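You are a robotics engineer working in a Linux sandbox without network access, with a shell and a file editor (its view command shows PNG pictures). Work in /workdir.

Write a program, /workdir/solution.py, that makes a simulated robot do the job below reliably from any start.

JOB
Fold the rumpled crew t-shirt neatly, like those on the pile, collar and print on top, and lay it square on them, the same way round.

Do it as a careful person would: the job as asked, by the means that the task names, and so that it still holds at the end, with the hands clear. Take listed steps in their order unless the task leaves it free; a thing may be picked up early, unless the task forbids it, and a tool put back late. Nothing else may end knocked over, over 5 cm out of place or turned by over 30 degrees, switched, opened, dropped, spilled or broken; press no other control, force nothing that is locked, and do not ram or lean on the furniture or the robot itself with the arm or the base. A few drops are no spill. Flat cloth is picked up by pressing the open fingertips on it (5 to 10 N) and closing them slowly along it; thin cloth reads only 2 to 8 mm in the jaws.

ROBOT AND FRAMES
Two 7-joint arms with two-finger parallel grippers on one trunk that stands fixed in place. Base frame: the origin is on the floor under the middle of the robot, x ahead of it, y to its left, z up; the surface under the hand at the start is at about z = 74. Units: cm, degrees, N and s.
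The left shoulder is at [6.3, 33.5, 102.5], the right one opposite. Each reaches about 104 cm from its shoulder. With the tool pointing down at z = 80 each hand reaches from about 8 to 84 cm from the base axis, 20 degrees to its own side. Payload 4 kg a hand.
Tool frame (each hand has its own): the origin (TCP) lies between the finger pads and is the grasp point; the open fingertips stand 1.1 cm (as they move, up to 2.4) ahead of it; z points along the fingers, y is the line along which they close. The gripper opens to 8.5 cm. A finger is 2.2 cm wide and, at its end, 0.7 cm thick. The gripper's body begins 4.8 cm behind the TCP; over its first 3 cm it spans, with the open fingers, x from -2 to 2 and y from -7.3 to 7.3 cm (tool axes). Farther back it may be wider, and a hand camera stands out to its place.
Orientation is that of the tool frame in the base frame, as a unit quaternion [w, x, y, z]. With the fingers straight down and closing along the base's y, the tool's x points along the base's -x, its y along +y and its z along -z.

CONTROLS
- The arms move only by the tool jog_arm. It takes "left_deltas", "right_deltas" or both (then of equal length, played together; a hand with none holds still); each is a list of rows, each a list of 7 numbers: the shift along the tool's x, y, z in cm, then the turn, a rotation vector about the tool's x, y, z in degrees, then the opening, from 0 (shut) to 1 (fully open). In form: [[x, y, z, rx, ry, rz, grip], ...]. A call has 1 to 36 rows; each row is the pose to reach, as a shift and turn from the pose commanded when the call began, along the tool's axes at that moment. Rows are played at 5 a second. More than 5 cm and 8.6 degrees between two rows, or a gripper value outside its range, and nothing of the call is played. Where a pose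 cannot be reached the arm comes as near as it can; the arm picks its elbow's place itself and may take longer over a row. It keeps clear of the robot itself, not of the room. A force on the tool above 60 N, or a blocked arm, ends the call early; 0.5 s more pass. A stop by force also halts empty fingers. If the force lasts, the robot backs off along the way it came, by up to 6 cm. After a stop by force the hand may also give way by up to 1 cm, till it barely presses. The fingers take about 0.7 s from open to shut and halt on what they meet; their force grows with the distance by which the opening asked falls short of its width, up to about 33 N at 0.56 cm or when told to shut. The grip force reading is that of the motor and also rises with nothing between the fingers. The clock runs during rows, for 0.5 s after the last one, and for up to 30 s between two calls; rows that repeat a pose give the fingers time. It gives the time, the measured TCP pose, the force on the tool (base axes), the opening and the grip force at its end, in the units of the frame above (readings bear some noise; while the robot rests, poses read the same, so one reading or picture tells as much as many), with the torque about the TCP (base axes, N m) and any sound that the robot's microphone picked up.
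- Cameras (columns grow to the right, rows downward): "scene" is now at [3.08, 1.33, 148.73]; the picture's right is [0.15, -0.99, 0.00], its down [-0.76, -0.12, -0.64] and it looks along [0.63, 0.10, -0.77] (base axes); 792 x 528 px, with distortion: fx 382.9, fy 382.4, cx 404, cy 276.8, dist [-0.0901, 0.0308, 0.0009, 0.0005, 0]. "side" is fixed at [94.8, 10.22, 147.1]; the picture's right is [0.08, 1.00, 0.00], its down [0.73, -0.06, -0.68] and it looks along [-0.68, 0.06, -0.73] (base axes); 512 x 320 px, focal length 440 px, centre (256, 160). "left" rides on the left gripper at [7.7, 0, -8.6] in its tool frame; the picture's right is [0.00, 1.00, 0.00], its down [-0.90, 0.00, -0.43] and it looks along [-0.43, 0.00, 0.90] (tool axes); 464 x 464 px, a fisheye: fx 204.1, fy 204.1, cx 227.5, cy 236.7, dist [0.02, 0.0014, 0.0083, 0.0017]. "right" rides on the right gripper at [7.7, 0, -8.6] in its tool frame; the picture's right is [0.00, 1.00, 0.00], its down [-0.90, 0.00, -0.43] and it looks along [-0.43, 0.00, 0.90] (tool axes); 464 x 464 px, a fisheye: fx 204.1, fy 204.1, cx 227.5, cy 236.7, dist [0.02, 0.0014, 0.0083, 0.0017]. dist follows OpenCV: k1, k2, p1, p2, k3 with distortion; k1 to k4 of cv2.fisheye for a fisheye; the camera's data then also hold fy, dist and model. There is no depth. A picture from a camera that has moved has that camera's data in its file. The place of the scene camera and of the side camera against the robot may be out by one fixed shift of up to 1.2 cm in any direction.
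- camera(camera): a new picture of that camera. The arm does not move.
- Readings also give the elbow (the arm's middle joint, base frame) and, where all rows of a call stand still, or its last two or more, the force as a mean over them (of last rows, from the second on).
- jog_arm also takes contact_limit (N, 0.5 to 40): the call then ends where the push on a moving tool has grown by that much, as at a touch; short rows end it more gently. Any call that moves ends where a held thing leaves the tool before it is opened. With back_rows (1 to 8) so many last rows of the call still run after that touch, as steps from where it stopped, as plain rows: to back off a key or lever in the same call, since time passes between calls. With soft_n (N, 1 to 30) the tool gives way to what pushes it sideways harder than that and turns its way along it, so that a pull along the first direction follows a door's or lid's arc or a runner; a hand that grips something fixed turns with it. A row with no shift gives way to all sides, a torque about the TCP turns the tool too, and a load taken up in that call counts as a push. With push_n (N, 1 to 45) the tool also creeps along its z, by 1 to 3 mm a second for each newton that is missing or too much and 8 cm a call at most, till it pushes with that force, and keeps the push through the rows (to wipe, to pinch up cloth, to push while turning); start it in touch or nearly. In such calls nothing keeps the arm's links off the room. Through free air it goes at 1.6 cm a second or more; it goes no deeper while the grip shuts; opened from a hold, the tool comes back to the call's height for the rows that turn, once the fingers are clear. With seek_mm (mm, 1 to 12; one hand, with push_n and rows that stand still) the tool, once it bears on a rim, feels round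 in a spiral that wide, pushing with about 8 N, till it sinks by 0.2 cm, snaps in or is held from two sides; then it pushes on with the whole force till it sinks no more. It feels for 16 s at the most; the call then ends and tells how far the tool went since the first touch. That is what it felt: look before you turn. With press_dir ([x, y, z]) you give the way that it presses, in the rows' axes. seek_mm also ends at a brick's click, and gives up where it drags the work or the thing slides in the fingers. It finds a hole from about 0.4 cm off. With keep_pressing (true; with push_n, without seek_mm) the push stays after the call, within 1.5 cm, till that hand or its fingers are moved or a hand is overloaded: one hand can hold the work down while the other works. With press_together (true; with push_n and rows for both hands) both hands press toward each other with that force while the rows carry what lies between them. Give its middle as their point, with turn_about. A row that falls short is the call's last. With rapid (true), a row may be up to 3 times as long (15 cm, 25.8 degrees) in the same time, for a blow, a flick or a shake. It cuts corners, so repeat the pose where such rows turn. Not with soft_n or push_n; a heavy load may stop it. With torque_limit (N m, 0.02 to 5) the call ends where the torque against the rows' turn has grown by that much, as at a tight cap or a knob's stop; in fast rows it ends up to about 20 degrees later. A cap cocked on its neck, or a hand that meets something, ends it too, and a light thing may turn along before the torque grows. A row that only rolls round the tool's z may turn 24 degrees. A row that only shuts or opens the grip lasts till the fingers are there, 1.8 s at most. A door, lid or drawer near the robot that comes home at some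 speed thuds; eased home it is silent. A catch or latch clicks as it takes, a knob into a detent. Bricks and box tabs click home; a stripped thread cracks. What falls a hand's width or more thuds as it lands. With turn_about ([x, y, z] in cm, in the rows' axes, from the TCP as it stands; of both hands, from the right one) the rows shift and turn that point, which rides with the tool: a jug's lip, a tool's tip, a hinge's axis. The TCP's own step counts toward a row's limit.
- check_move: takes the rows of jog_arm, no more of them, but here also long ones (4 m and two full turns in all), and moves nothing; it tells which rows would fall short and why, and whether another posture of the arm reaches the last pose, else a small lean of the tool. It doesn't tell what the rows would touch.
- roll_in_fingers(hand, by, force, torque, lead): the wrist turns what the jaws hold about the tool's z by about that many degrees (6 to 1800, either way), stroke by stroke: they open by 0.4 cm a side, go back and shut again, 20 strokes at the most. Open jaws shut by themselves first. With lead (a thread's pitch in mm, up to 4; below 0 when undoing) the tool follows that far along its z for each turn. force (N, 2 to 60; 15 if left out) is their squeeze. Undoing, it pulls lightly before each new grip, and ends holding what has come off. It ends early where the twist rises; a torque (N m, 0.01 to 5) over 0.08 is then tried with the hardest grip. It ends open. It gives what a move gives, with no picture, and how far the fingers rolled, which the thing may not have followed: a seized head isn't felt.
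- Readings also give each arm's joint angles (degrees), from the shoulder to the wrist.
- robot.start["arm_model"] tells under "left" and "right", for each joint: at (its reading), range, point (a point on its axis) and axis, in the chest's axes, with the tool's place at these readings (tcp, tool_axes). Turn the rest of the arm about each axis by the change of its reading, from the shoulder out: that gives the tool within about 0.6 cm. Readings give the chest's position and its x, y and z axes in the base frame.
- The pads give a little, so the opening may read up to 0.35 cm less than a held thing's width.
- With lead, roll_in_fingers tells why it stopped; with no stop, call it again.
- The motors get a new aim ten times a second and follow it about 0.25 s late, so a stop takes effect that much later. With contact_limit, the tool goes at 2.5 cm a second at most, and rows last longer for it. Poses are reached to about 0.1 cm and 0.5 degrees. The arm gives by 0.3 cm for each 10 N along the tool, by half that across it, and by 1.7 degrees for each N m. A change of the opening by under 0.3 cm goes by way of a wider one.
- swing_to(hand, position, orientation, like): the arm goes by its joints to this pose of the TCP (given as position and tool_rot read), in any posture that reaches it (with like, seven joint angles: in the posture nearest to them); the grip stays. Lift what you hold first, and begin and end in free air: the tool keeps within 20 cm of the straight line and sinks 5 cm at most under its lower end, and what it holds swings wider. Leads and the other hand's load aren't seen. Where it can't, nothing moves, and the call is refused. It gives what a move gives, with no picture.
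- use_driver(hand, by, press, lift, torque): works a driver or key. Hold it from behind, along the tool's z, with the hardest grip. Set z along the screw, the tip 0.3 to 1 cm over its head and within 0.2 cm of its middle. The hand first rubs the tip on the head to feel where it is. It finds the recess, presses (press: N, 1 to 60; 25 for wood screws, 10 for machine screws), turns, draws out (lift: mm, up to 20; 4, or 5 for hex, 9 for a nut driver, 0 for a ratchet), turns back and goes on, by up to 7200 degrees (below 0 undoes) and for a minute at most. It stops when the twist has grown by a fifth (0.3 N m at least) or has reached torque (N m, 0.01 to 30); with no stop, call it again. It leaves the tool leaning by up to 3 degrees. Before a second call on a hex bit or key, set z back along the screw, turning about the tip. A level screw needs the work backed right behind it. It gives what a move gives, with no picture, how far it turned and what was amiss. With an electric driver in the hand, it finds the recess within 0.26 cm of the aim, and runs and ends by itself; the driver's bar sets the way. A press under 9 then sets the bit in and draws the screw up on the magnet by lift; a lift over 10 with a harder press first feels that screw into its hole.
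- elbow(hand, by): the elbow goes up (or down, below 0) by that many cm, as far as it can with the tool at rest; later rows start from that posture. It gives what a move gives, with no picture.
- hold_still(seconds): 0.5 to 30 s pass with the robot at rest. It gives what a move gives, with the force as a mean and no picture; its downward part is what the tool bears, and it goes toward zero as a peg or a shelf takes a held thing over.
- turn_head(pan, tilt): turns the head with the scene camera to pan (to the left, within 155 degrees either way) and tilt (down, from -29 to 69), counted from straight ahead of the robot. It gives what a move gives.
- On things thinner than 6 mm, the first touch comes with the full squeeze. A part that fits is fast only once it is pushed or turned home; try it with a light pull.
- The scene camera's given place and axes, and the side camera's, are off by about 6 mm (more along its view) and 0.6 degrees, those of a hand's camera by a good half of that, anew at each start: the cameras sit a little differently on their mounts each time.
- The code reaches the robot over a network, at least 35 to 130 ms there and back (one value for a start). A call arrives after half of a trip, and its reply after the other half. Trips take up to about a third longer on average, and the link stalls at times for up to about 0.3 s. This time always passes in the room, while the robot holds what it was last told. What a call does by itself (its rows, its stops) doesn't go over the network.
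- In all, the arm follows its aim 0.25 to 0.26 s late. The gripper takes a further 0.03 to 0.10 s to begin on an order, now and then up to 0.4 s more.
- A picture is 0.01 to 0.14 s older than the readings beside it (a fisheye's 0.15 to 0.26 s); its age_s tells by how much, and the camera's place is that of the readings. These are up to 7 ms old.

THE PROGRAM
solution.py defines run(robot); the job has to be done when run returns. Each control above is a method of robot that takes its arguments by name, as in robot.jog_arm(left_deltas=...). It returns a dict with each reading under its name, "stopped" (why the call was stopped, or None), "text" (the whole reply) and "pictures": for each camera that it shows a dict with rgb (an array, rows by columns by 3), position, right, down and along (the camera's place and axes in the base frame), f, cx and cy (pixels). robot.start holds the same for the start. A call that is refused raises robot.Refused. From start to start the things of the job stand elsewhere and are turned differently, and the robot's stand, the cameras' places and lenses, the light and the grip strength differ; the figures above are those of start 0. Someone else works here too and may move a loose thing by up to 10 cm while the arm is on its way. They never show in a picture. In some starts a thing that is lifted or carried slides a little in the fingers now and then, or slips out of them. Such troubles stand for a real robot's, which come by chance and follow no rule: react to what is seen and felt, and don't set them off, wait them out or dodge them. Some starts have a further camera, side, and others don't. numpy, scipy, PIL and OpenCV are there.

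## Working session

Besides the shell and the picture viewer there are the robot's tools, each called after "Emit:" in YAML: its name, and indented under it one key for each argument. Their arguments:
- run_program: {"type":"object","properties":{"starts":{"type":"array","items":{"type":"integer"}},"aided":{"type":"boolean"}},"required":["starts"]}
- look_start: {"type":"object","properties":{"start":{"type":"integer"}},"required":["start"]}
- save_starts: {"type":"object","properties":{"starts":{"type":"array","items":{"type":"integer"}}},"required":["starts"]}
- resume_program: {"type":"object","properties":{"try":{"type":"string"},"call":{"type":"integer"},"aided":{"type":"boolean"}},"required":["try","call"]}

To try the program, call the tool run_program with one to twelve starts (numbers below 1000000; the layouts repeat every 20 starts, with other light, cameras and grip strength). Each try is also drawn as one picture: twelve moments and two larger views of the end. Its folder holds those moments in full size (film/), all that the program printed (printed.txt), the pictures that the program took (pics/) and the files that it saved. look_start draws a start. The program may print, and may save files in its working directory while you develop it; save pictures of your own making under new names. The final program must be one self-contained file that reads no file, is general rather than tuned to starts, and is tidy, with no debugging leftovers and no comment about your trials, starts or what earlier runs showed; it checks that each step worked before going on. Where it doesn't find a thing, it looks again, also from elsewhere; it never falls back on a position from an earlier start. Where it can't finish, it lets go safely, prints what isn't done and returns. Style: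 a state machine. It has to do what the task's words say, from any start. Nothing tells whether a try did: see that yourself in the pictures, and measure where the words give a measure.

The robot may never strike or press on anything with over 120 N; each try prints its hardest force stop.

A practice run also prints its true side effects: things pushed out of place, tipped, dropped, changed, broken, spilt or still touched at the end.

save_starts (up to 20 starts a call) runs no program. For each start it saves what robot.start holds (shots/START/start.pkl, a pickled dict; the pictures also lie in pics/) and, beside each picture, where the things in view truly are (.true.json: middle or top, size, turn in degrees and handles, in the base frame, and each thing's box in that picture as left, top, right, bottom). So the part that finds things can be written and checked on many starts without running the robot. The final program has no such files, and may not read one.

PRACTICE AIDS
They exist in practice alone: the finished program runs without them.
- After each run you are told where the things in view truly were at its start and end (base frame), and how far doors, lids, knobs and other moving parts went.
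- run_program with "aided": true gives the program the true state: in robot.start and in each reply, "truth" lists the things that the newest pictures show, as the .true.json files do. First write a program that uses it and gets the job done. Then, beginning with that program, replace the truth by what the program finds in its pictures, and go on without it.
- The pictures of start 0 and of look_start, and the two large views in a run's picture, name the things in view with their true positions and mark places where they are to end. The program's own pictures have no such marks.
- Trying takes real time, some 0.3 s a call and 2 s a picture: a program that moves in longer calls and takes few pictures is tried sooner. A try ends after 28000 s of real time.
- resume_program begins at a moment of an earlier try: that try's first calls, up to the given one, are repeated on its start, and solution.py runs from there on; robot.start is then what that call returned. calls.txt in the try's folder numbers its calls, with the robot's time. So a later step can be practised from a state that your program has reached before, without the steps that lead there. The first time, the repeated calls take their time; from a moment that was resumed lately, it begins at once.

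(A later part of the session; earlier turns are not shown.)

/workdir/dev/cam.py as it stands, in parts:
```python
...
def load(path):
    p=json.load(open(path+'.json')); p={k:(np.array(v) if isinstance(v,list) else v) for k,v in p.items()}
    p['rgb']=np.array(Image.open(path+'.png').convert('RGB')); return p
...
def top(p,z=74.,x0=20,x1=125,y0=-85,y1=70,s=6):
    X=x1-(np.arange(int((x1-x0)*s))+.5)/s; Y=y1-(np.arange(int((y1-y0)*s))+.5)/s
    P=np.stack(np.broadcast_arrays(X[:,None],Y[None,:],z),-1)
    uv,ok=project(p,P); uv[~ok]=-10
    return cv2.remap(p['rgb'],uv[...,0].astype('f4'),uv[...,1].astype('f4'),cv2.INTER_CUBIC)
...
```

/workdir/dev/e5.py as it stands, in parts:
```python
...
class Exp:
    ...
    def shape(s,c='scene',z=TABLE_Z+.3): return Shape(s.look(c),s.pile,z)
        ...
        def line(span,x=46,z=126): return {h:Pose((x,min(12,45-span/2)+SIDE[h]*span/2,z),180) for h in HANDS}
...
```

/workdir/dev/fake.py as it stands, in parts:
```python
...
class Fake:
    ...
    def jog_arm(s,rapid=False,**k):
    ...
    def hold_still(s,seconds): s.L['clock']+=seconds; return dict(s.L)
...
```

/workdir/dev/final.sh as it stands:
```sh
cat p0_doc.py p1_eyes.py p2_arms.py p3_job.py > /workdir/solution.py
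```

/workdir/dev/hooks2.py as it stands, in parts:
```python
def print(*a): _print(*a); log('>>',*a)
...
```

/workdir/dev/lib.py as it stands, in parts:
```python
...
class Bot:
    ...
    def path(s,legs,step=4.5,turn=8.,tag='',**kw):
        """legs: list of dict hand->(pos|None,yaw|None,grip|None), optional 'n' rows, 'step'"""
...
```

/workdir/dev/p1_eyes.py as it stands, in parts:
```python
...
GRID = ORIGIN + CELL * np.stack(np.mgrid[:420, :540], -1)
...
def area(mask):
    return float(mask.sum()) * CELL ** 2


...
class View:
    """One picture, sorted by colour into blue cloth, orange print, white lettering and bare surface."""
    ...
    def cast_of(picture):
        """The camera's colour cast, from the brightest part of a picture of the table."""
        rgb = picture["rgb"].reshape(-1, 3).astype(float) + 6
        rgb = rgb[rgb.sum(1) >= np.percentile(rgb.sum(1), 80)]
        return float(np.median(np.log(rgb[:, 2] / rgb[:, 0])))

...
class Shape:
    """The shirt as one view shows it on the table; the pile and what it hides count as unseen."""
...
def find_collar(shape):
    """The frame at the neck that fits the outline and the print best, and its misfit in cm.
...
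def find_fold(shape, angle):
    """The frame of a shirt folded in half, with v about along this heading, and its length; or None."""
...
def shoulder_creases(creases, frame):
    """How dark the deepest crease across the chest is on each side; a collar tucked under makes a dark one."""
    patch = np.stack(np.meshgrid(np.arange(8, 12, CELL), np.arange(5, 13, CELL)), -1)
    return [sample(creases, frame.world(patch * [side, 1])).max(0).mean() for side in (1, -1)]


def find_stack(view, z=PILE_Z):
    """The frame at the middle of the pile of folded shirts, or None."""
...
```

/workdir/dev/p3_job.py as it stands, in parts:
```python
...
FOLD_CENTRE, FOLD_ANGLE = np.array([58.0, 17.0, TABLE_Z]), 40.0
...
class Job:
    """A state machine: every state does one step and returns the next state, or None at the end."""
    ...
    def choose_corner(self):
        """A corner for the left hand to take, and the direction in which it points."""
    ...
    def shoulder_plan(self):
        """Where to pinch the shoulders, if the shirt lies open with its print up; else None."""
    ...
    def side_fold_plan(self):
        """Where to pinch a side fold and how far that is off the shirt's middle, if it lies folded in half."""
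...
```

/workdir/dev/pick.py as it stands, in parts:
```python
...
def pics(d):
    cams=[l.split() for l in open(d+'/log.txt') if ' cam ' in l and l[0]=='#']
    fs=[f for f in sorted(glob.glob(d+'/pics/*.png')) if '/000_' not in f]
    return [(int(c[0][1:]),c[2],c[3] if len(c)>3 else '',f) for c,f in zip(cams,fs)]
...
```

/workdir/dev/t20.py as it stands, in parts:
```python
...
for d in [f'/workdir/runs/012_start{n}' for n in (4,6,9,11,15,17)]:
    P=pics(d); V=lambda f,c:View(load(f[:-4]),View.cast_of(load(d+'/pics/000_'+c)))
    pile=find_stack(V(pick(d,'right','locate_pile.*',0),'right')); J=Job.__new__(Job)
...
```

View /tmp/a.png

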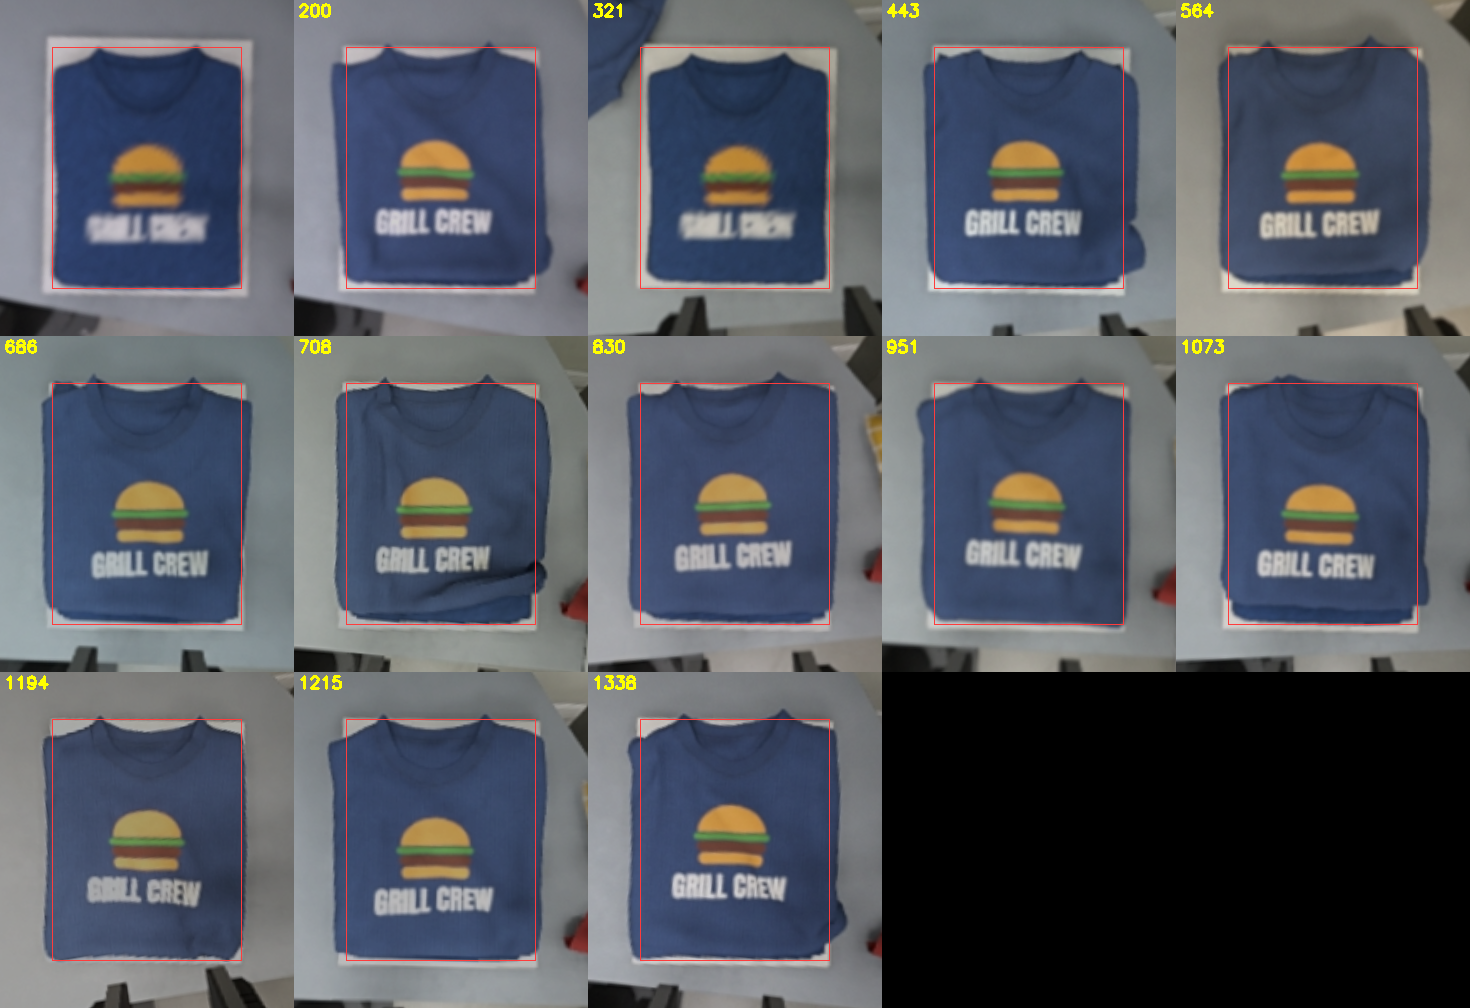

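```bash
cd /workdir/dev; cat > seq.py <<'EOF'
"""seq.py run start: every scene view of a try from above, with the program's reading"""
import sys,glob,os
exec(open('p1_eyes.py').read()); exec(open('p2_arms.py').read()); exec(open('p3_job.py').read())
from cam import load, top
from PIL import Image
ims=[]
for st in sys.argv[2:]:
  d=f'/workdir/runs/{sys.argv[1]}_start{st}'
  F=sorted(glob.glob(d+'/pics/*.png'))[:]; F=[f for f in F if not os.path.basename(f).startswith('000')]
  cam=lambda f:f[:-4].split('_')[-1]; num=lambda f:int(os.path.basename(f).split('_')[0])
  V=lambda f:View(load(f[:-4]),View.cast_of(load(d+'/pics/000_'+cam(f))))
  pile=find_stack(V(F[0])); J=Job.__new__(Job)
  for i,f in enumerate(F):
    if cam(f)!='scene': continue
    survey=cam(F[i-1])=='right' and num(F[i-1])==num(f)-1
    if not survey and (cam(F[i-1])=='scene'): continue
    x0,x1,y0,y1,s=28,100,-38,56,2.1
    im=top(load(f[:-4]),74.3,x0,x1,y0,y1,s); im=np.clip(im*(170/np.percentile(im,85)),0,255).astype('u1')
    px=lambda p:(int((y1-p[1])*s),int((x1-p[0])*s)); txt=''
    if survey:
        J.shape=sh=Shape(V(f),pile); m=sh.mask
        txt='side' if J.side_fold_plan() else 'half' if J.shoulder_plan() else '-'
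        fo=find_fold(sh,FOLD_ANGLE); co=find_collar(sh) if area(sh.print)>5 else None
        print(num(f),txt,'area',round(area(m)),'print',round(area(sh.print)),fo and (round(fo[0].angle),round(fo[1],1),np.round(shoulder_creases(sh.creases,fo[0]),2)),co and (round(co[0].angle),round(co[1],2)))
        if txt=='-' and GRID[m][:,0].max()>84:
            J.draped=True; J.corner_side=None; p,dr=J.choose_corner()
            cv2.circle(im,px(p),5,(255,0,0),1); cv2.line(im,px(p),px(p+8*dr),(255,0,0),1)
    cv2.putText(im,f'{st}#{num(f)} {txt}',(2,im.shape[0]-4),0,.4,(255,255,0),1); ims.append(im)
  while len(ims)%8: ims.append(ims[0]*0)
Image.fromarray(np.vstack([np.hstack(ims[i:i+8]) for i in range(0,len(ims),8)])).save('/tmp/a.png')
EOF
timeout 550 python3 seq.py 013 321
```

```text
8 - area 435 print 3 None None
39 half area 2270 print 51 None (-43, 0.16)
60 - area 1617 print 51 (40, np.float64(35.7), array([0.28, 0.38], dtype=float32)) (132, 1.05)
91 - area 1265 print 0 None None
120 - area 1935 print 31 None (46, 0.36)
147 - area 2276 print 10 None (8, 0.85)
174 - area 2184 print 0 None None
199 - area 2261 print 0 None None
222 - area 2042 print 0 None None
248 - area 2250 print 0 None None
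274 - area 2003 print 0 None None
299 - area 2129 print 0 None None
323 - area 1966 print 0 None None
347 - area 2205 print 0 None None
373 - area 1984 print 0 None None
397 - area 2164 print 0 None None
422 - area 1893 print 0 None None
```

View /tmp/a.png

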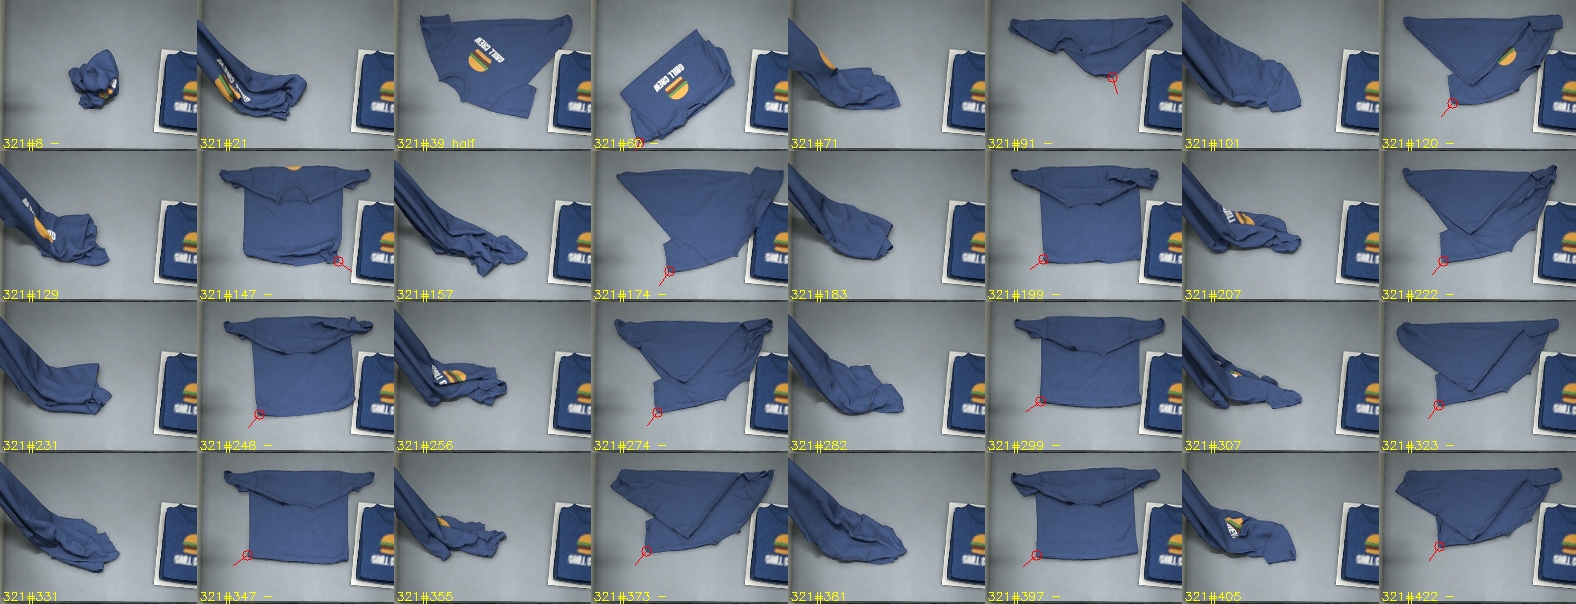

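```bash
cd /workdir/dev; cat > v1.py <<'EOF'
import glob,os,sys
from cam import *
d='/workdir/runs/013_start321/pics/'
F=sorted(glob.glob(d+'*.png')); ims=[]
for n in (21,129,183,231,282,331,381,207):
    f=[f for f in F if os.path.basename(f).startswith('%03d_right'%(n+2))][0]
    im=top(load(f[:-4]),75,38,72,-22,24,8); im=np.clip(im*(170/np.percentile(im,85)),0,255).astype('u1'); cv2.putText(im,str(n),(4,16),0,.55,(255,255,0),2); ims.append(im)
A=np.vstack([np.hstack(ims[:4]),np.hstack(ims[4:])])
im=top(load(d+'060_scene'),74.3,28,92,-15,56,7); im=np.clip(im*(190/np.percentile(im,85)),0,255).astype('u1')
im2=top(load(d+'039_scene'),74.3,36,100,-25,56,7); im2=np.clip(im2*(190/np.percentile(im2,85)),0,255).astype('u1')
B=np.hstack([im,im2]); B=np.pad(B,((0,0),(0,A.shape[1]-B.shape[1]),(0,0)))
Image.fromarray(np.vstack([A,B])).save('/tmp/a.png')
EOF
python3 v1.py
```

```text
(no output)
```

View /tmp/a.png

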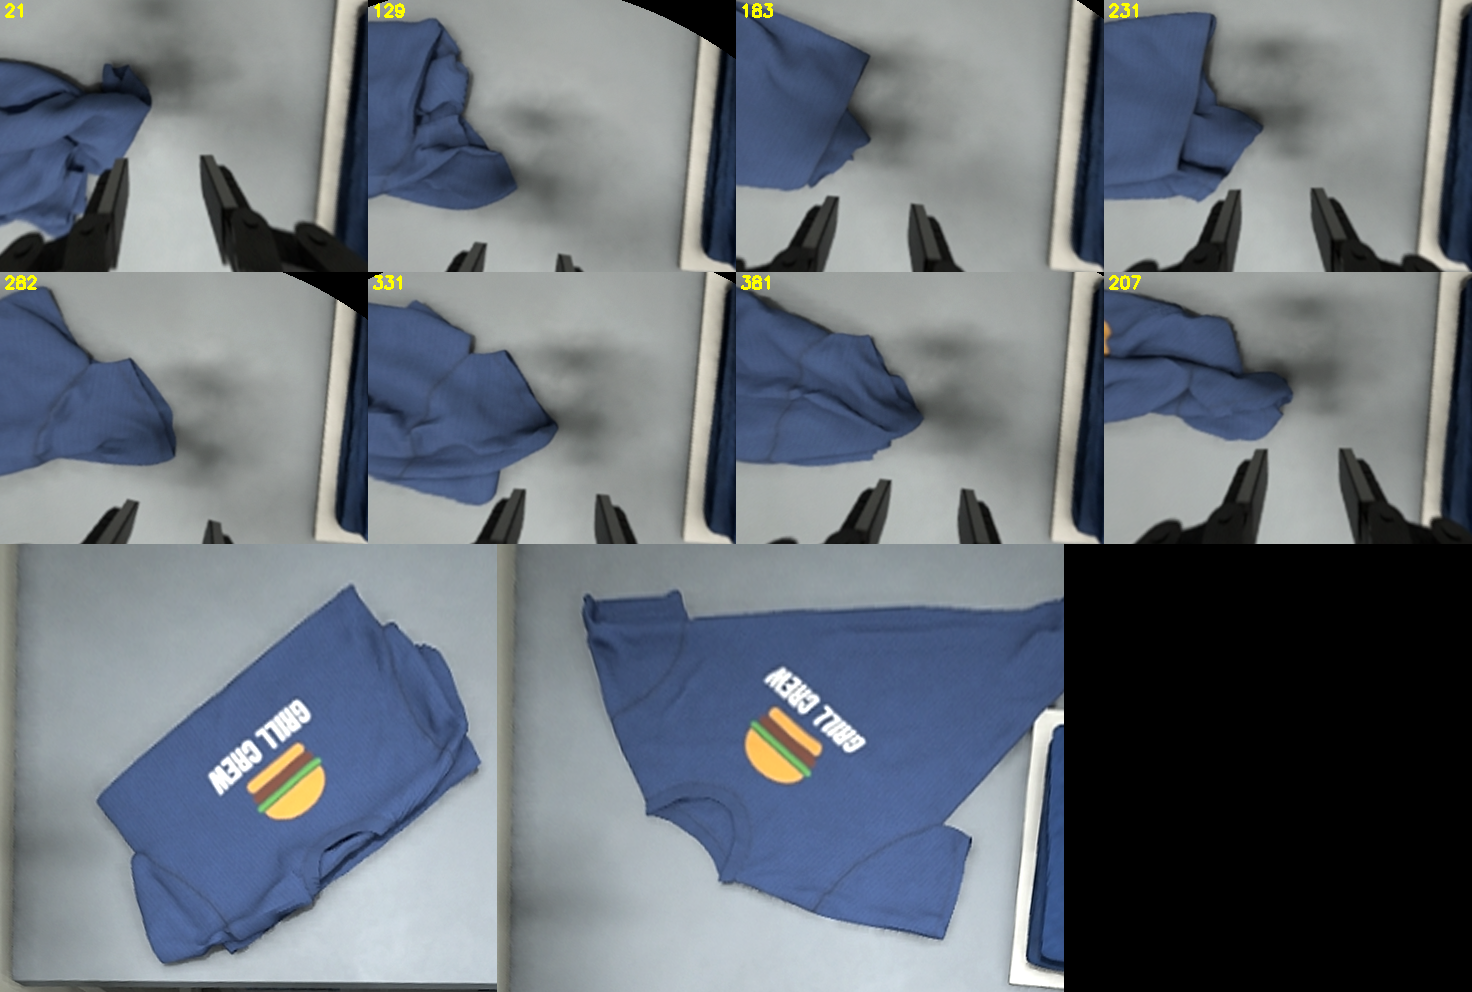

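```bash
cd /workdir/dev; for d in /workdir/runs/01[12]_start*; do python3 - "$d" <<'EOF'
import sys,re
L=open(sys.argv[1]+'/log.txt').read().split('\n'); out=[]; on=False
for l in L:
    if l.startswith('>>'):
        on='fold in half' in l
        if on: out.append('|')
    if on and l.startswith('pull'): out.append(l.split()[1])
    if l.startswith('creases') and out and out[-1][0]!='c': out.append('c'+l[8:])
print(sys.argv[1].split('/')[-1],*out)
EOF
done; for d in /workdir/runs/013_start*; do echo $d $(sed -n 33,48p $d/calls.txt | awk '{printf "%s%.1f ", substr($4,1,1), $2-p; p=$2}'); done; sed -n 60,110p /workdir/runs/012_start12/log.txt | cut -c1-260
```

```text
011_start0 | -0.15 0.4 0.25 0.95 1.5 c[0.029999999329447746, 0.029999999329447746]
011_start1 | 0.4 0.6 1.1 c[0.05999999865889549, 0.03999999910593033]
011_start10 | 0.1 0.4 0.05 0.65 0.75 1.1 c[0.019999999552965164, 0.019999999552965164]
011_start1007 | 1.0 1.3 c[0.029999999329447746, 0.03999999910593033]
011_start105 | 0.4 0.6 0.6 1.05 1.35 2.45 c[0.05000000074505806, 0.20000000298023224]
011_start106 | 0.3 0.1 1.05 c[0.07999999821186066, 0.07999999821186066] | 0.6 0.65 0.6 1.55 c[0.07999999821186066, 0.10000000149011612]
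011_start13 | 0.95 0.1 1.1 c[0.03999999910593033, 0.019999999552965164]
011_start14 | -0.15 -0.15 0.75 0.7 2.1 c[0.029999999329447746, 0.09000000357627869]
011_start16 | 1.0 0.65 -0.4 1.05 c[0.12999999523162842, 0.05999999865889549]
011_start3 | 0.3 0.45 1.1 1.55 2.35 c[0.029999999329447746, 0.019999999552965164]
011_start5 | 1.0 0.95 0.7 1.45 1.45 1.95 c[0.029999999329447746, 0.019999999552965164]
011_start8 | 0.55 0.5 0.55 1.6 c[0.029999999329447746, 0.07999999821186066]
012_start11 |
012_start12 | 0.6 0.75 1.1 c[0.03, 0.02]
012_start15 | -0.25 0.1 0.5 0.55 0.95 1.45 c[0.02, 0.07]
012_start17 | 0.1 0.3 0.55 0.7 0.65 0.95 2.75 c[0.03, 0.02] | 0.6 0.35 0.7 1.35 c[0.02, 0.08]
012_start18 | -0.0 0.0 0.45 0.25 0.55 1.5 c[0.04, 0.05]
012_start19 | 0.1 0.5 0.45 1.65 c[0.04, 0.13]
012_start2 | 0.6 0.65 1.45 c[0.08, 0.02]
012_start4 | -0.2 0.05 0.55 0.1 0.6 1.4 c[0.02, 0.06]
012_start6 | 0.75 0.65 0.35 0.45 0.7 1.2 | 0.5 0.85 1.75 | 1.0 1.0 1.6 | 0.6 0.7 1.45 | 0.9 1.05
012_start7 | -0.1 0.35 0.75 0.0 1.1 c[0.02, 0.08]
012_start77010 | 0.3 1.0 0.65 0.5 1.8 c[0.05, 0.02]
012_start9 | 0.15 0.6 0.95 1.2 c[0.05, 0.03]
/workdir/runs/013_start1073 j66.4 c0.1 c0.1 j4.6 c0.0 c0.1 j2.3 j1.1 j1.2 j1.3 j1.8 j2.9 j1.8 j1.8 j1.8 j1.8
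/workdir/runs/013_start1194 j69.2 c0.0 c0.3 j4.7 c0.0 c0.3 j2.3 j1.2 j1.2 j5.8 j2.5 j3.9 j1.8 j1.8 j1.8 j3.2
/workdir/runs/013_start1215 c64.6 j4.7 c0.2 c0.3 j2.3 j1.3 j1.2 j1.4 j1.9 j3.2 j1.9 j1.9 j1.9 j1.9 j1.9 j2.4
/workdir/runs/013_start1338 c67.6 c0.2 j4.6 c0.1 c0.2 j2.3 j1.2 j1.3 j5.8 j1.9 j3.0 j2.6 j1.9 j1.8 j2.4 j7.3
/workdir/runs/013_start200 c66.4 c0.2 j4.8 c0.1 c0.3 j1.7 j1.2 j1.2 j2.4 j1.7 j3.1 j1.8 j1.8 j2.0 j1.8 j2.4
/workdir/runs/013_start321 c67.8 c0.3 j1.7 j1.2 j1.2 j5.8 j1.8 j3.0 j1.8 j2.4 j7.3 j1.8 j4.1 c0.1 c0.2 j2.8
/workdir/runs/013_start443 c66.0 c0.1 j4.6 c0.1 c0.2 j2.2 j1.2 j1.2 j1.5 j2.6 j2.9 j2.6 j1.8 j1.8 j1.8 j1.8
/workdir/runs/013_start564 c62.8 j4.0 c0.1 c0.2 j1.7 j1.1 j1.2 j2.0 j1.7 j3.8 j1.8 j2.6 j1.8 j1.8 j1.8 j2.4
/workdir/runs/013_start686 c66.9 j4.8 c0.2 c0.3 j2.3 j1.2 j1.3 j1.4 j1.8 j3.4 j1.9 j1.9 j1.9 j1.8 j1.9 j2.5
/workdir/runs/013_start708 c71.9 c0.2 j4.9 c0.1 c0.3 j1.8 j1.2 j1.3 j1.4 j2.0 j3.2 j1.9 j1.9 j1.9 j1.9 j1.8
/workdir/runs/013_start830 j62.4 c0.1 c0.2 j2.4 j1.2 j1.1 j1.4 j2.5 j2.9 j2.6 j1.8 j1.7 j1.8 j1.8 j2.4 j7.2
/workdir/runs/013_start951 j69.0 c0.1 c0.2 j4.3 c0.2 c0.3 j1.8 j1.2 j1.2 j1.4 j1.9 j3.1 j1.8 j1.9 j1.8 j1.9
#30 jog_a t=59.5 real=696 spread | l [46.0, 45.0, 126.0] F[0.0, -2.2, -1.5] gap 0.36 q[-14, 2, 3, 67, 0, 91, -12] | r [45.9, -31.4, 125.9] F[-0.1, 2.3, -0.7] gap 0.34 q[-32, 1, -35, 69, 0, 90, -2] ey=34  
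      own [[45.3, -31.5, 124.1], [48.5, -1.8, 95.3], [48.7, 46.1, 124.8], [46.1, -2.9, 78.5]] neck [46.1, 30.1, 93.8] open 0.13 top 125.6
pull 2.25
pull 2.25
#31 jog_a t=63.7 real=789 spread | l [88.2, 44.9, 77.7] F[0.4, -2.1, 1.1] gap 0.36 q[-7, 70, 1, 41, -2, 40, -20] | r [88.0, -30.6, 77.7] F[-0.6, 0.8, 1.5] gap 0.34 q[-6, 71, -27, 41, 34, 45, -16] ey=39  
      own [[87.6, -30.7, 75.9], [64.5, -2.2, 74.1], [91.0, 46.0, 77.0], [43.5, -3.6, 74.1]] neck [58.7, 30.1, 74.2] open 0.68 top 77.7
#32 jog_a t=65.7 real=832 release<spread | l [84.8, 44.5, 83.6] F[-0.6, -0.6, 0.0] gap 4.98 q[-7, 60, 1, 53, -2, 39, -20] | r [84.9, -30.8, 83.8] F[-0.8, 0.3, 0.9] gap 4.98 q[-8, 63, -29, 51, 35, 45, -19] ey=38  
      own [[88.5, -31.3, 76.1], [64.6, -2.2, 74.1], [90.7, 45.9, 75.2], [43.5, -3.6, 74.2]] neck [58.7, 30.0, 74.2] open 0.69 top 77.1
>> survey
#33 jog_a t=69.3 real=835 park<survey | l [48.0, 40.2, 124.1] F[-0.1, 0.4, 0.2] gap 4.98 q[-14, 5, -4, 66, 0, 91, 10] | r [50.1, -36.9, 119.9] F[0.8, -0.1, 1.2] gap 4.98 q[-33, 13, -39, 66, 10, 91, -3] ey=34  
#34 cam right locate_pile<survey
#35 cam scene survey
collar [58.6, 30.82] -45.62 0.13 area 2468.25 print 51.69 [-0.21, 19.48]
>> fold in half
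#36 jog_a t=73.9 real=844 hover<aim<fold_in_half | l [77.0, 39.4, 91.2] F[-0.9, -0.1, -0.6] gap 3.49 q[-4, 56, 0, 41, 2, 72, -14] | r [48.2, 10.0, 91.4] F[0.5, -0.4, -0.4] gap 3.5 q[43, 46, -5, 61, 4, 72, -157] ey=36  
#37 cam left aim<fold_in_half
drift [-3.23, 0.06]
#38 cam right aim<fold_in_half
drift [-0.69, 0.94]
#39 jog_a t=76.0 real=852 press<pinch<fold_in_half | l [76.3, 40.0, 77.6] F[1.3, 0.3, -0.5] gap 3.49 q[-5, 65, 0, 47, 1, 61, -14] | r [47.3, 11.1, 77.4] F[0.1, 0.7, -0.4] gap 3.5 q[44, 55, -4, 69, 5, 55, -159] ey=37  
#40 jog_a t=77.2 real=866 push<press<pinch<fold_in_half | l [76.5, 40.0, 76.7] F[0.4, 0.1, -0.6] gap 3.49 q[-4, 66, 0, 46, 1, 61, -14] | r [47.4, 11.0, 76.6] F[0.7, 0.7, 2.2] gap 3.5 q[44, 56, -4, 69, 4, 54, -159] ey=37  
#41 jog_a t=78.5 real=881 push<press<pinch<fold_in_half | l [76.5, 40.0, 76.6] F[-0.8, 0.1, 6.1] gap 3.49 q[-5, 66, 0, 46, 1, 60, -13] | r [47.4, 11.1, 76.5] F[0.2, -0.5, 7.1] gap 3.51 q[44, 56, -4, 69, 5, 54, -159] ey=37  
#42 jog_a t=79.9 real=902 push<pinch<fold_in_half | l [76.7, 39.9, 76.7] F[0.0, -1.1, 6.9] gap 0.27 q[-5, 66, 0, 45, 1, 61, -13] | r [47.6, 11.1, 76.6] F[2.5, 0.6, 6.7] gap 0.26 q[44, 56, -4, 69, 5, 53, -159] ey=37  
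      own [[88.0, -31.0, 76.1], [64.3, -1.5, 74.1], [90.7, 46.0, 75.2], [42.8, -3.1, 74.6]] neck [58.4, 30.8, 74.2] open 0.68 top 77.1
#43 jog_a t=82.7 real=962 carry<_carry<lift<fold_in_half | l [76.3, 39.9, 99.6] F[-0.7, -1.0, -0.5] gap 0.27 q[-4, 48, 3, 42, -2, 75, -28] | r [47.8, 11.4, 99.7] F[0.9, 0.4, -0.7] gap 0.26 q[46, 45, 0, 47, 0, 87, -172] ey=36  
      own [[79.9, -25.1, 75.6], [59.1, 3.3, 74.2], [78.9, 46.8, 84.3], [41.4, 8.6, 86.3]] neck [59.1, 30.3, 93.2] open 0.5 top 98.8
#44 jog_a t=85.9 real=1034 carry<_carry<fold_in_half | l [54.5, 34.3, 139.0] F[0.1, 0.4, -0.6] gap 0.27 q[4, 10, 10, 38, -3, 97, -77] | r [54.5, -7.0, 138.8] F[-1.1, 0.2, -0.6] gap 0.26 q[25, 13, -5, 40, 2, 85, -109] ey=33  
      own [[57.7, -9.4, 76.3], [57.3, 34.2, 75.9], [55.3, 40.4, 123.1], [57.0, -13.5, 125.1]] neck [50.5, 14.8, 132.7] open 0.13 top 138.4
#45 jog_a t=87.9 real=1073 tighten<fold_in_half | l [54.7, 34.3, 139.0] F[0.0, -0.7, -0.3] gap 0.27 q[4, 10, 10, 38, -4, 97, -77] | r [54.6, -7.1, 138.9] F[0.1, 0.5, -0.2] gap 0.26 q[24, 13, -5, 39, 1, 86, -108] ey=33  
      own [[59.8, -9.5, 76.5], [57.7, 34.3, 76.0], [58.3, 40.1, 123.5], [55.5, -13.8, 125.1]] neck [50.5, 14.8, 133.0] open 0.14 top 138.5
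pull 0.6
#46 jog_a t=90.5 real=1115 tighten<fold_in_half | l [54.7, 34.6, 139.0] F[-0.5, -0.5, -1.4] gap 0.27 q[3, 10, 10, 38, -4, 97, -75] | r [54.6, -7.5, 138.8] F[-1.1, 1.0, -0.2] gap 0.26 q[24, 13, -5, 39, 1, 86, -108] ey=33  
      own [[60.4, -9.1, 76.6], [58.1, 34.1, 75.9], [58.1, 40.7, 123.5], [56.5, -14.2, 125.1]] neck [50.8, 14.7, 133.8] open 0.13 top 138.4
pull 0.75
#47 jog_a t=92.4 real=1143 tighten<fold_in_half | l [54.7, 35.0, 139.0] F[-0.4, -1.4, -1.2] gap 0.27 q[3, 10, 10, 37, -3, 98, -76] | r [54.6, -7.8, 138.9] F[-0.1, 0.8, -0.4] gap 0.26 q[24, 12, -5, 40, 1, 85, -108] ey=33  
      own [[60.9, -8.5, 76.7], [58.4, 34.1, 76.1], [56.9, 41.4, 123.4], [57.0, -14.4, 125.1]] neck [51.0, 14.8, 135.4] open 0.13 top 139.3
pull 1.1
#48 jog_a t=94.9 real=1193 carry<_carry<fold_in_half | l [28.7, 21.3, 139.0] F[1.3, -0.6, -0.4] gap 0.27 q[8, -19, -5, 63, -9, 102, -138] | r [55.5, -12.0, 139.0] F[-0.2, 1.0, -1.3] gap 0.26 q[18, 13, -8, 37, 3, 89, -64] ey=36  
      own [[61.3, -10.4, 77.7], [33.6, 18.9, 76.4], [25.5, 24.6, 122.0], [61.3, -17.6, 126.5]] neck [39.6, 3.0, 137.3] open 0.1 top 142.1
#49 jog_a t=102.1 real=1345 lay<fold_in_half | l [35.3, 25.9, 77.8] F[0.3, -1.0, 0.2] gap 0.27 q[16, 30, 3, 133, -7, 17, -126] | r [62.9, -6.6, 77.9] F[-0.6, 1.6, 0.2] gap 0.26 q[21, 58, -8, 63, 8, 58, -69] ey=28  
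      own [[63.0, -12.5, 75.0], [37.2, 20.5, 74.2], [34.6, 39.5, 75.7], [72.3, -3.2, 75.5]] neck [44.6, 7.2, 74.7] open 0.48 top 77.9
#50 jog_a t=104.2 real=1380 release<fold_in_half | l [35.4, 26.0, 85.1] F[0.2, 0.4, -1.2] gap 3.52 q[17, 18, 5, 128, -3, 33, -129] | r [62.9, -6.6, 84.9] F[0.0, 0.8, 0.8] gap 3.54 q[21, 53, -8, 59, 7, 67, -68] ey=29  
      own [[63.0, -12.6, 75.0], [37.2, 20.3, 74.2], [34.6, 39.5, 75.7], [72.3, -3.2, 75.5]] neck [44.6, 7.0, 74.7] open 0.48 top 77.8
>> survey
#51 jog_a t=109.0 real=1384 park<survey | l [47.9, 39.8, 123.8] F[-0.5, -0.8, -0.6] gap 3.52 q[-8, 5, 0, 67, 0, 91, 9] | r [50.1, -36.9, 119.9] F[1.1, 0.0, -1.3] gap 3.54 q[-18, 11, -17, 67, 4, 91, 1] ey=34  
#52 cam right locate_pile<survey
#53 cam scene survey
fold [44.67, 4.07] 41.67 34.84 area 1734.56 print 52.5
creases [0.03, 0.02]
>> fold sides onto pile
#54 jog_a t=114.2 real=1394 hover<aim<fold_sides_onto_pile | l [74.9, 11.1, 90.8] F[1.3, 0.3, -0.5] gap 7.51 q[20, 61, -17, 35, 34, 78, 104] | r [57.0, -6.0, 90.8] F[-0.6, 0.0, -0.1] gap 7.5 q[21, 32, -1, 92, -15, 38, -138] ey=20  
```

```bash
cd /workdir; grep -rl -i "mean" runs/*/ --include=*.txt | head; grep -rh -i "mean" runs/*/ --include=*.txt | head -5 | cut -c1-600; cat dev/devhooks.py | head -60; ls runs/013_start321; grep -h "hold_" runs/012_start*/log.txt | cut -c1-220 | head -12
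```

```text
# ---- development hooks
import time,sys,traceback
from PIL import Image
LOG=open('log.txt','w')
_print=print
def log(*a): _print(*[np.round(x,2).tolist() if isinstance(x,(np.ndarray,float)) else x for x in a],file=LOG,flush=True)
class Logged:
    def __init__(s,robot):
        s._r=robot; s.start=robot.start; s.Refused=robot.Refused; s.t0=time.time(); s.T=None; s.n=0
    def __getattr__(s,name):
        def call(**kw):
            L=getattr(s._r,name)(**kw); s.n+=1
            f=sys._getframe(1); names=[]
            while f and len(names)<6: names.append(f.f_code.co_name); f=f.f_back
            tag='<'.join(n for n in names if n not in('move','run','work','<module>','<genexpr>','<dictcomp>','_run_code','look','_run_module_code','run_path','_run_module_as_main','jog','g','see_shirt','<listcomp>'))[:40]
            if name=='camera': log(f"#{s.n} cam {kw['camera']} {tag}")
            elif name!='check_move':
                log(f"#{s.n} {name[:5]} t={L['clock']:.1f} real={time.time()-s.t0:.0f} {tag}",*[f"| {h[0]} {np.round(L[h+'_position'],1).tolist()} F{L[h+'_ft_force']} gap {L[h+'_finger_gap']} q{[int(v) for v in L[h+'_joint angles']]}" for h in HANDS], f"ey={L['left_elbow'][1]:.0f}",('STOP '+L['stopped']) if L['stopped'] else '', 'SHORT '+L['text'][:200].replace('\n',' ') if any(w in L.get('text','') for w in('short','reach','clear of')) else '')
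            for t in L.get('truth') or []:
                if 'neck' in t:
                    if name!='camera' and t!=s.T: log('      own',t['own_corners'],'neck',t['neck'],'open',t['lies_open'],'top',t['top_z'])
                    s.T=t
            return L
        return call
calls.txt
film
film.png
pics
printed.txt
solution.py
#66 hold_ t=134.3 real=1906 fold_sides_onto_pile | l [37.0, -22.5, 132.6] F[3.1, 1.2, -0.3] gap 0.66 q[37, 28, -33, 34, -1, 81, -51] | r [60.3, -21.2, 132.7] F[-3.0, -0.8, 0.1] gap 0.67 q[0, 16, -10, 43, -5, 87, 1] ey=22
#229 hold_ t=445.2 real=4788 fold_sides_onto_pile | l [39.6, -29.6, 132.1] F[3.5, -0.3, -0.8] gap 0.64 q[41, 32, -16, 36, -24, 69, -34] | r [64.8, -31.8, 132.5] F[-4.4, -0.3, -0.5] gap 0.75 q[-7, 19, -4, 41, -8, 84, 6] e
#293 hold_ t=558.6 real=6203 fold_sides_onto_pile | l [41.8, -24.3, 132.0] F[5.2, -0.7, -1.4] gap 0.66 q[29, 34, -24, 34, -30, 78, -22] | r [64.8, -30.6, 133.0] F[-4.4, 0.9, -0.6] gap 0.67 q[2, 19, 11, 40, -17, 86, 0] ey
#91 hold_ t=175.9 real=2602 fold_sides_onto_pile | l [37.4, -28.2, 132.1] F[2.6, 0.8, -1.0] gap 0.68 q[39, 29, -30, 39, -6, 68, -48] | r [62.6, -27.8, 132.7] F[-3.0, -0.9, -0.1] gap 0.58 q[-13, 19, -24, 41, 2, 86, 3] ey=
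#68 hold_ t=140.2 real=1933 fold_sides_onto_pile | l [37.7, -27.3, 132.2] F[0.9, 0.1, -0.3] gap 0.63 q[31, 35, -44, 34, -4, 73, -38] | r [63.3, -31.8, 132.8] F[-2.1, 0.1, -0.7] gap 0.69 q[-9, 19, -9, 40, -6, 87, 0] ey=21
#75 hold_ t=143.2 real=2191 fold_sides_onto_pile | l [39.0, -28.0, 132.5] F[4.4, 0.3, -0.6] gap 0.63 q[33, 35, -42, 33, -2, 72, -42] | r [62.9, -30.9, 132.6] F[-4.5, -0.6, -0.8] gap 0.63 q[-8, 19, -9, 40, -5, 88, 2] ey=2
#183 hold_ t=359.4 real=4277 fold_sides_onto_pile | l [42.4, -21.9, 132.1] F[4.2, -0.7, -0.4] gap 0.6 q[24, 35, -31, 35, -27, 80, -20] | r [66.0, -29.5, 132.6] F[-3.9, 0.3, -0.7] gap 0.66 q[-5, 19, -6, 41, -7, 82, -7] ey
#77 hold_ t=169.0 real=2596 fold_sides_onto_pile | l [40.4, -21.7, 132.4] F[3.0, -0.3, -1.1] gap 0.68 q[23, 34, -50, 35, -3, 79, -36] | r [63.8, -26.5, 132.7] F[-3.3, 0.4, -0.6] gap 0.64 q[-2, 18, -5, 42, -8, 84, -4] ey=
#66 hold_ t=134.7 real=1971 fold_sides_onto_pile | l [38.7, -28.0, 132.3] F[4.7, -0.1, -1.1] gap 0.59 q[32, 36, -39, 33, -10, 73, -34] | r [63.5, -33.3, 132.6] F[-4.5, 0.7, 0.4] gap 0.66 q[-17, 20, -24, 39, 2, 88, -3] ey
#181 hold_ t=369.0 real=4665 fold_sides_onto_pile | l [38.5, -25.6, 132.4] F[2.6, 0.3, -1.5] gap 0.63 q[37, 29, -21, 37, -21, 75, -35] | r [62.2, -28.0, 132.7] F[-1.7, -0.6, -0.4] gap 0.7 q[1, 17, 4, 41, -13, 88, 3] ey=2
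```

```bash
cd /workdir; cp solution.py dev/final_v13.py; for f in p1_eyes p2_arms p3_job; do cp dev/$f.py dev/${f}_v13.py; done; cat > solution.py <<'EOF'
def run(robot):
    r=robot.hold_still(seconds=1.0); print({k:v for k,v in r.items() if k not in('pictures','truth','text')}); print(r['text'][:1500])
    z=[0,0,0,0,0,0,1]; a=[0,0.3,0,0,0,0,1]
    r=robot.jog_arm(left_deltas=[a]*6,right_deltas=[a]*6); print({k:v for k,v in r.items() if k not in('pictures','truth','text')}); print(r['text'][:1500])
    for s in (0.5,0.5,0.5,0.5,2,2,2,2):
        r=robot.hold_still(seconds=s); print(s,{k:v for k,v in r.items() if 'force' in k and 'grip' not in k})
EOF
```

```text
(no output)
```

Emit:
run_program:
  starts: [0]
  aided: true

```text
start 0: the program ran to its end; ended at 18 s after 10 calls; force stops 0; side effects: none; picture: runs/014_start0/film.png
truly, at the start (base frame, cm): blue crew t-shirt middle [57.7, 14.7, 78.4], its own corners (two of the hem, then the upper outer ends) [[48.3, 13.9, 74.4], [58.7, 16.6, 74.2], [49.6, 2.2, 75.2], [50.8, 20.7, 74.1]], the middle of its top edge [68.6, 11.6, 74.5], 12% lying open; folded crew t-shirt middle [54.3, -33.7, 77.7], turned -79.0 degrees; folded crew t-shirt middle [54.5, -32.5, 75.7], turned -82.0 degrees; shirt board middle [54.1, -33.5, 74.4], turned -81.0 degrees
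truly, at the end (base frame, cm): blue crew t-shirt middle [57.7, 14.7, 78.4], its own corners (two of the hem, then the upper outer ends) [[48.3, 13.9, 74.4], [58.7, 16.6, 74.2], [49.6, 2.2, 75.2], [50.8, 20.7, 74.1]], the middle of its top edge [68.6, 11.6, 74.5], 12% lying open; folded crew t-shirt middle [54.3, -33.7, 77.7], turned -79.0 degrees; folded crew t-shirt middle [54.5, -32.5, 75.7], turned -82.0 degrees; shirt board middle [54.1, -33.5, 74.4], turned -81.0 degrees
], 'right_elbow': [20.72, -29.27, 141.7], "left joints allow a turn about the tool's z of": [350.0, -50.0], "right joints allow a turn about the tool's z of": [340.0, -40.0], 'chest position': [-0.0, -0.0, 102.49], 'chest axes': [[1.0, 0.0, 0.0], [0.0, 1.0, 0.0], [0.0, 0.0, 1.0]], 'head pan, tilt': [8.7, 50.6]}
clock: 3.4
left_position: [49.82, 38.28, 108.83]
left_tool_rot: [0.001, 0.001, 1.0, 0.0]
left_ft_force: [-0.2, -0.1, 0.4]
left_mean force: [-0.01, 0.13, -0.15]
left_ft_torque: [-0.01, 0.0, 0.02]
left_finger_gap: 8.51
left_grip_force: 0.1
left_joint angles: [32.4, 24.7, 62.4, 78.9, -21.7, 89.1, -151.9]
left_elbow: [21.84, 24.04, 140.13]
right_position: [44.98, -8.97, 110.4]
right_tool_rot: [0.0, 0.0, 1.0, 0.0]
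right_ft_force: [-0.3, 0.2, -0.8]
right_mean force: [0.11, -0.02, 0.13]
right_ft_torque: [0.01, 0.01, -0.01]
right_finger_gap: 8.51
right_grip_force: 0.1
right_joint angles: [16.4, 21.8, -23.9, 70.6, 8.7, 89.3, 141.1]
right_elbow: [20.72, -29.27, 141.7]
left joints allow a turn about the tool's z of: [350.0, -50.0]
right joints allow a turn about the tool's z of: [340.0, -40.0]
chest position: [-0.0, -0.0, 102.49]
chest axes: [[1.0, 0.0, 0.0], [0.0, 1.0, 0.0], [0.0, 0.0, 1.0]]
head pan, tilt: [8.7, 50.6]
0.5 {'left_ft_force': [-0.3, 0.7, 0.3], 'left_mean force': [0.09, 0.06, -0.13], 'right_ft_force': [0.8, -0.3, -0.9], 'right_mean force': [-0.11, -0.13, 0.01]}
0.5 {'left_ft_force': [-0.2, -0.2, 0.4], 'left_mean force': [-0.04, -0.2, 0.11], 'right_ft_force': [0.0, 0.5, 0.2], 'right_mean force': [0.08, 0.21, 0.11]}
0.5 {'left_ft_force': [-0.6, -0.4, 0.3], 'left_mean force': [0.05, 0.32, -0.03], 'right_ft_force': [-0.2, -0.4, -0.3], 'right_mean force': [0.07, -0.02, 0.24]}
0.5 {'left_ft_force': [-0.4, -0.3, -0.2], 'left_mean force': [-0.45, 0.11, 0.05], 'right_ft_force': [-0.4, 0.1, 0.7], 'right_mean force': [0.06, 0.2, -0.13]}
2 {'left_ft_force': [-0.4, -0.4, 0.3], 'left_mean force': [-0.08, 0.01, -0.03], 'right_ft_force': [0.1, -1.0, 0.5], 'right_mean force': [-0.07, 0.09, -0.05]}
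2 {'left_ft_force': [0.2, 0.6, 0.1], 'left_mean force': [0.15, -0.09, -0.03], 'right_ft_force': [-0.5, 0.6, 0.3], 'right_mean force': [0.06, 0.05, -0.06]}
2 {'left_ft_force': [-0.6, -0.6, -0.8], 'left_mean force': [-0.08, -0.07, -0.05], 'right_ft_force': [-0.6, 1.0, 0.1], 'right_mean force': [-0.04, -0.12, -0.04]}
2 {'left_ft_force': [-0.2, -1.1, -0.1], 'left_mean force': [0.1, 0.1, -0.07], 'right_ft_force': [0.6, -0.7, -0.7], 'right_mean force': [-0.05, 0.01, -0.08]}
```

```bash
cd /workdir; cp dev/final_v13.py solution.py; ls runs/013_start708/film runs/013_start708/pics | grep png | tr '\n' ' '; cd dev; cat > v2.py <<'EOF'
import glob,os,sys
from cam import *
ims=[]
for st in (708,443,1073,1338):
    d=f'/workdir/runs/013_start{st}/pics/'
    S=sorted(glob.glob(d+'*_scene.png')); R=sorted(glob.glob(d+'*_right.png'))
    a=top(load(S[-2][:-4]),74.3,28,92,-20,50,6); a=np.clip(a*(170/np.percentile(a,85)),0,255).astype('u1')
    b=cv2.resize(np.array(Image.open(R[-1]).convert('RGB'))[60:400,50:420],(420,384))
    ims.append(np.vstack([a,b]))
Image.fromarray(np.hstack(ims)).save('/tmp/a.png')
EOF
python3 v2.py
```

```text
00_0s.png 01_19s.png 02_32s.png 03_42s.png 04_65s.png 05_77s.png 06_94s.png 07_114s.png 08_129s.png 09_141s.png 10_170s.png 11_193s.png 000_left.png 000_right.png 000_scene.png 000_side.png 007_right.png 008_scene.png 009_scene.png 010_left.png 011_right.png 014_left.png 023_scene.png 025_right.png 042_right.png 043_scene.png 045_left.png 046_right.png 069_right.png 070_scene.png 072_left.png 073_right.png 083_scene.png 121_right.png 
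```

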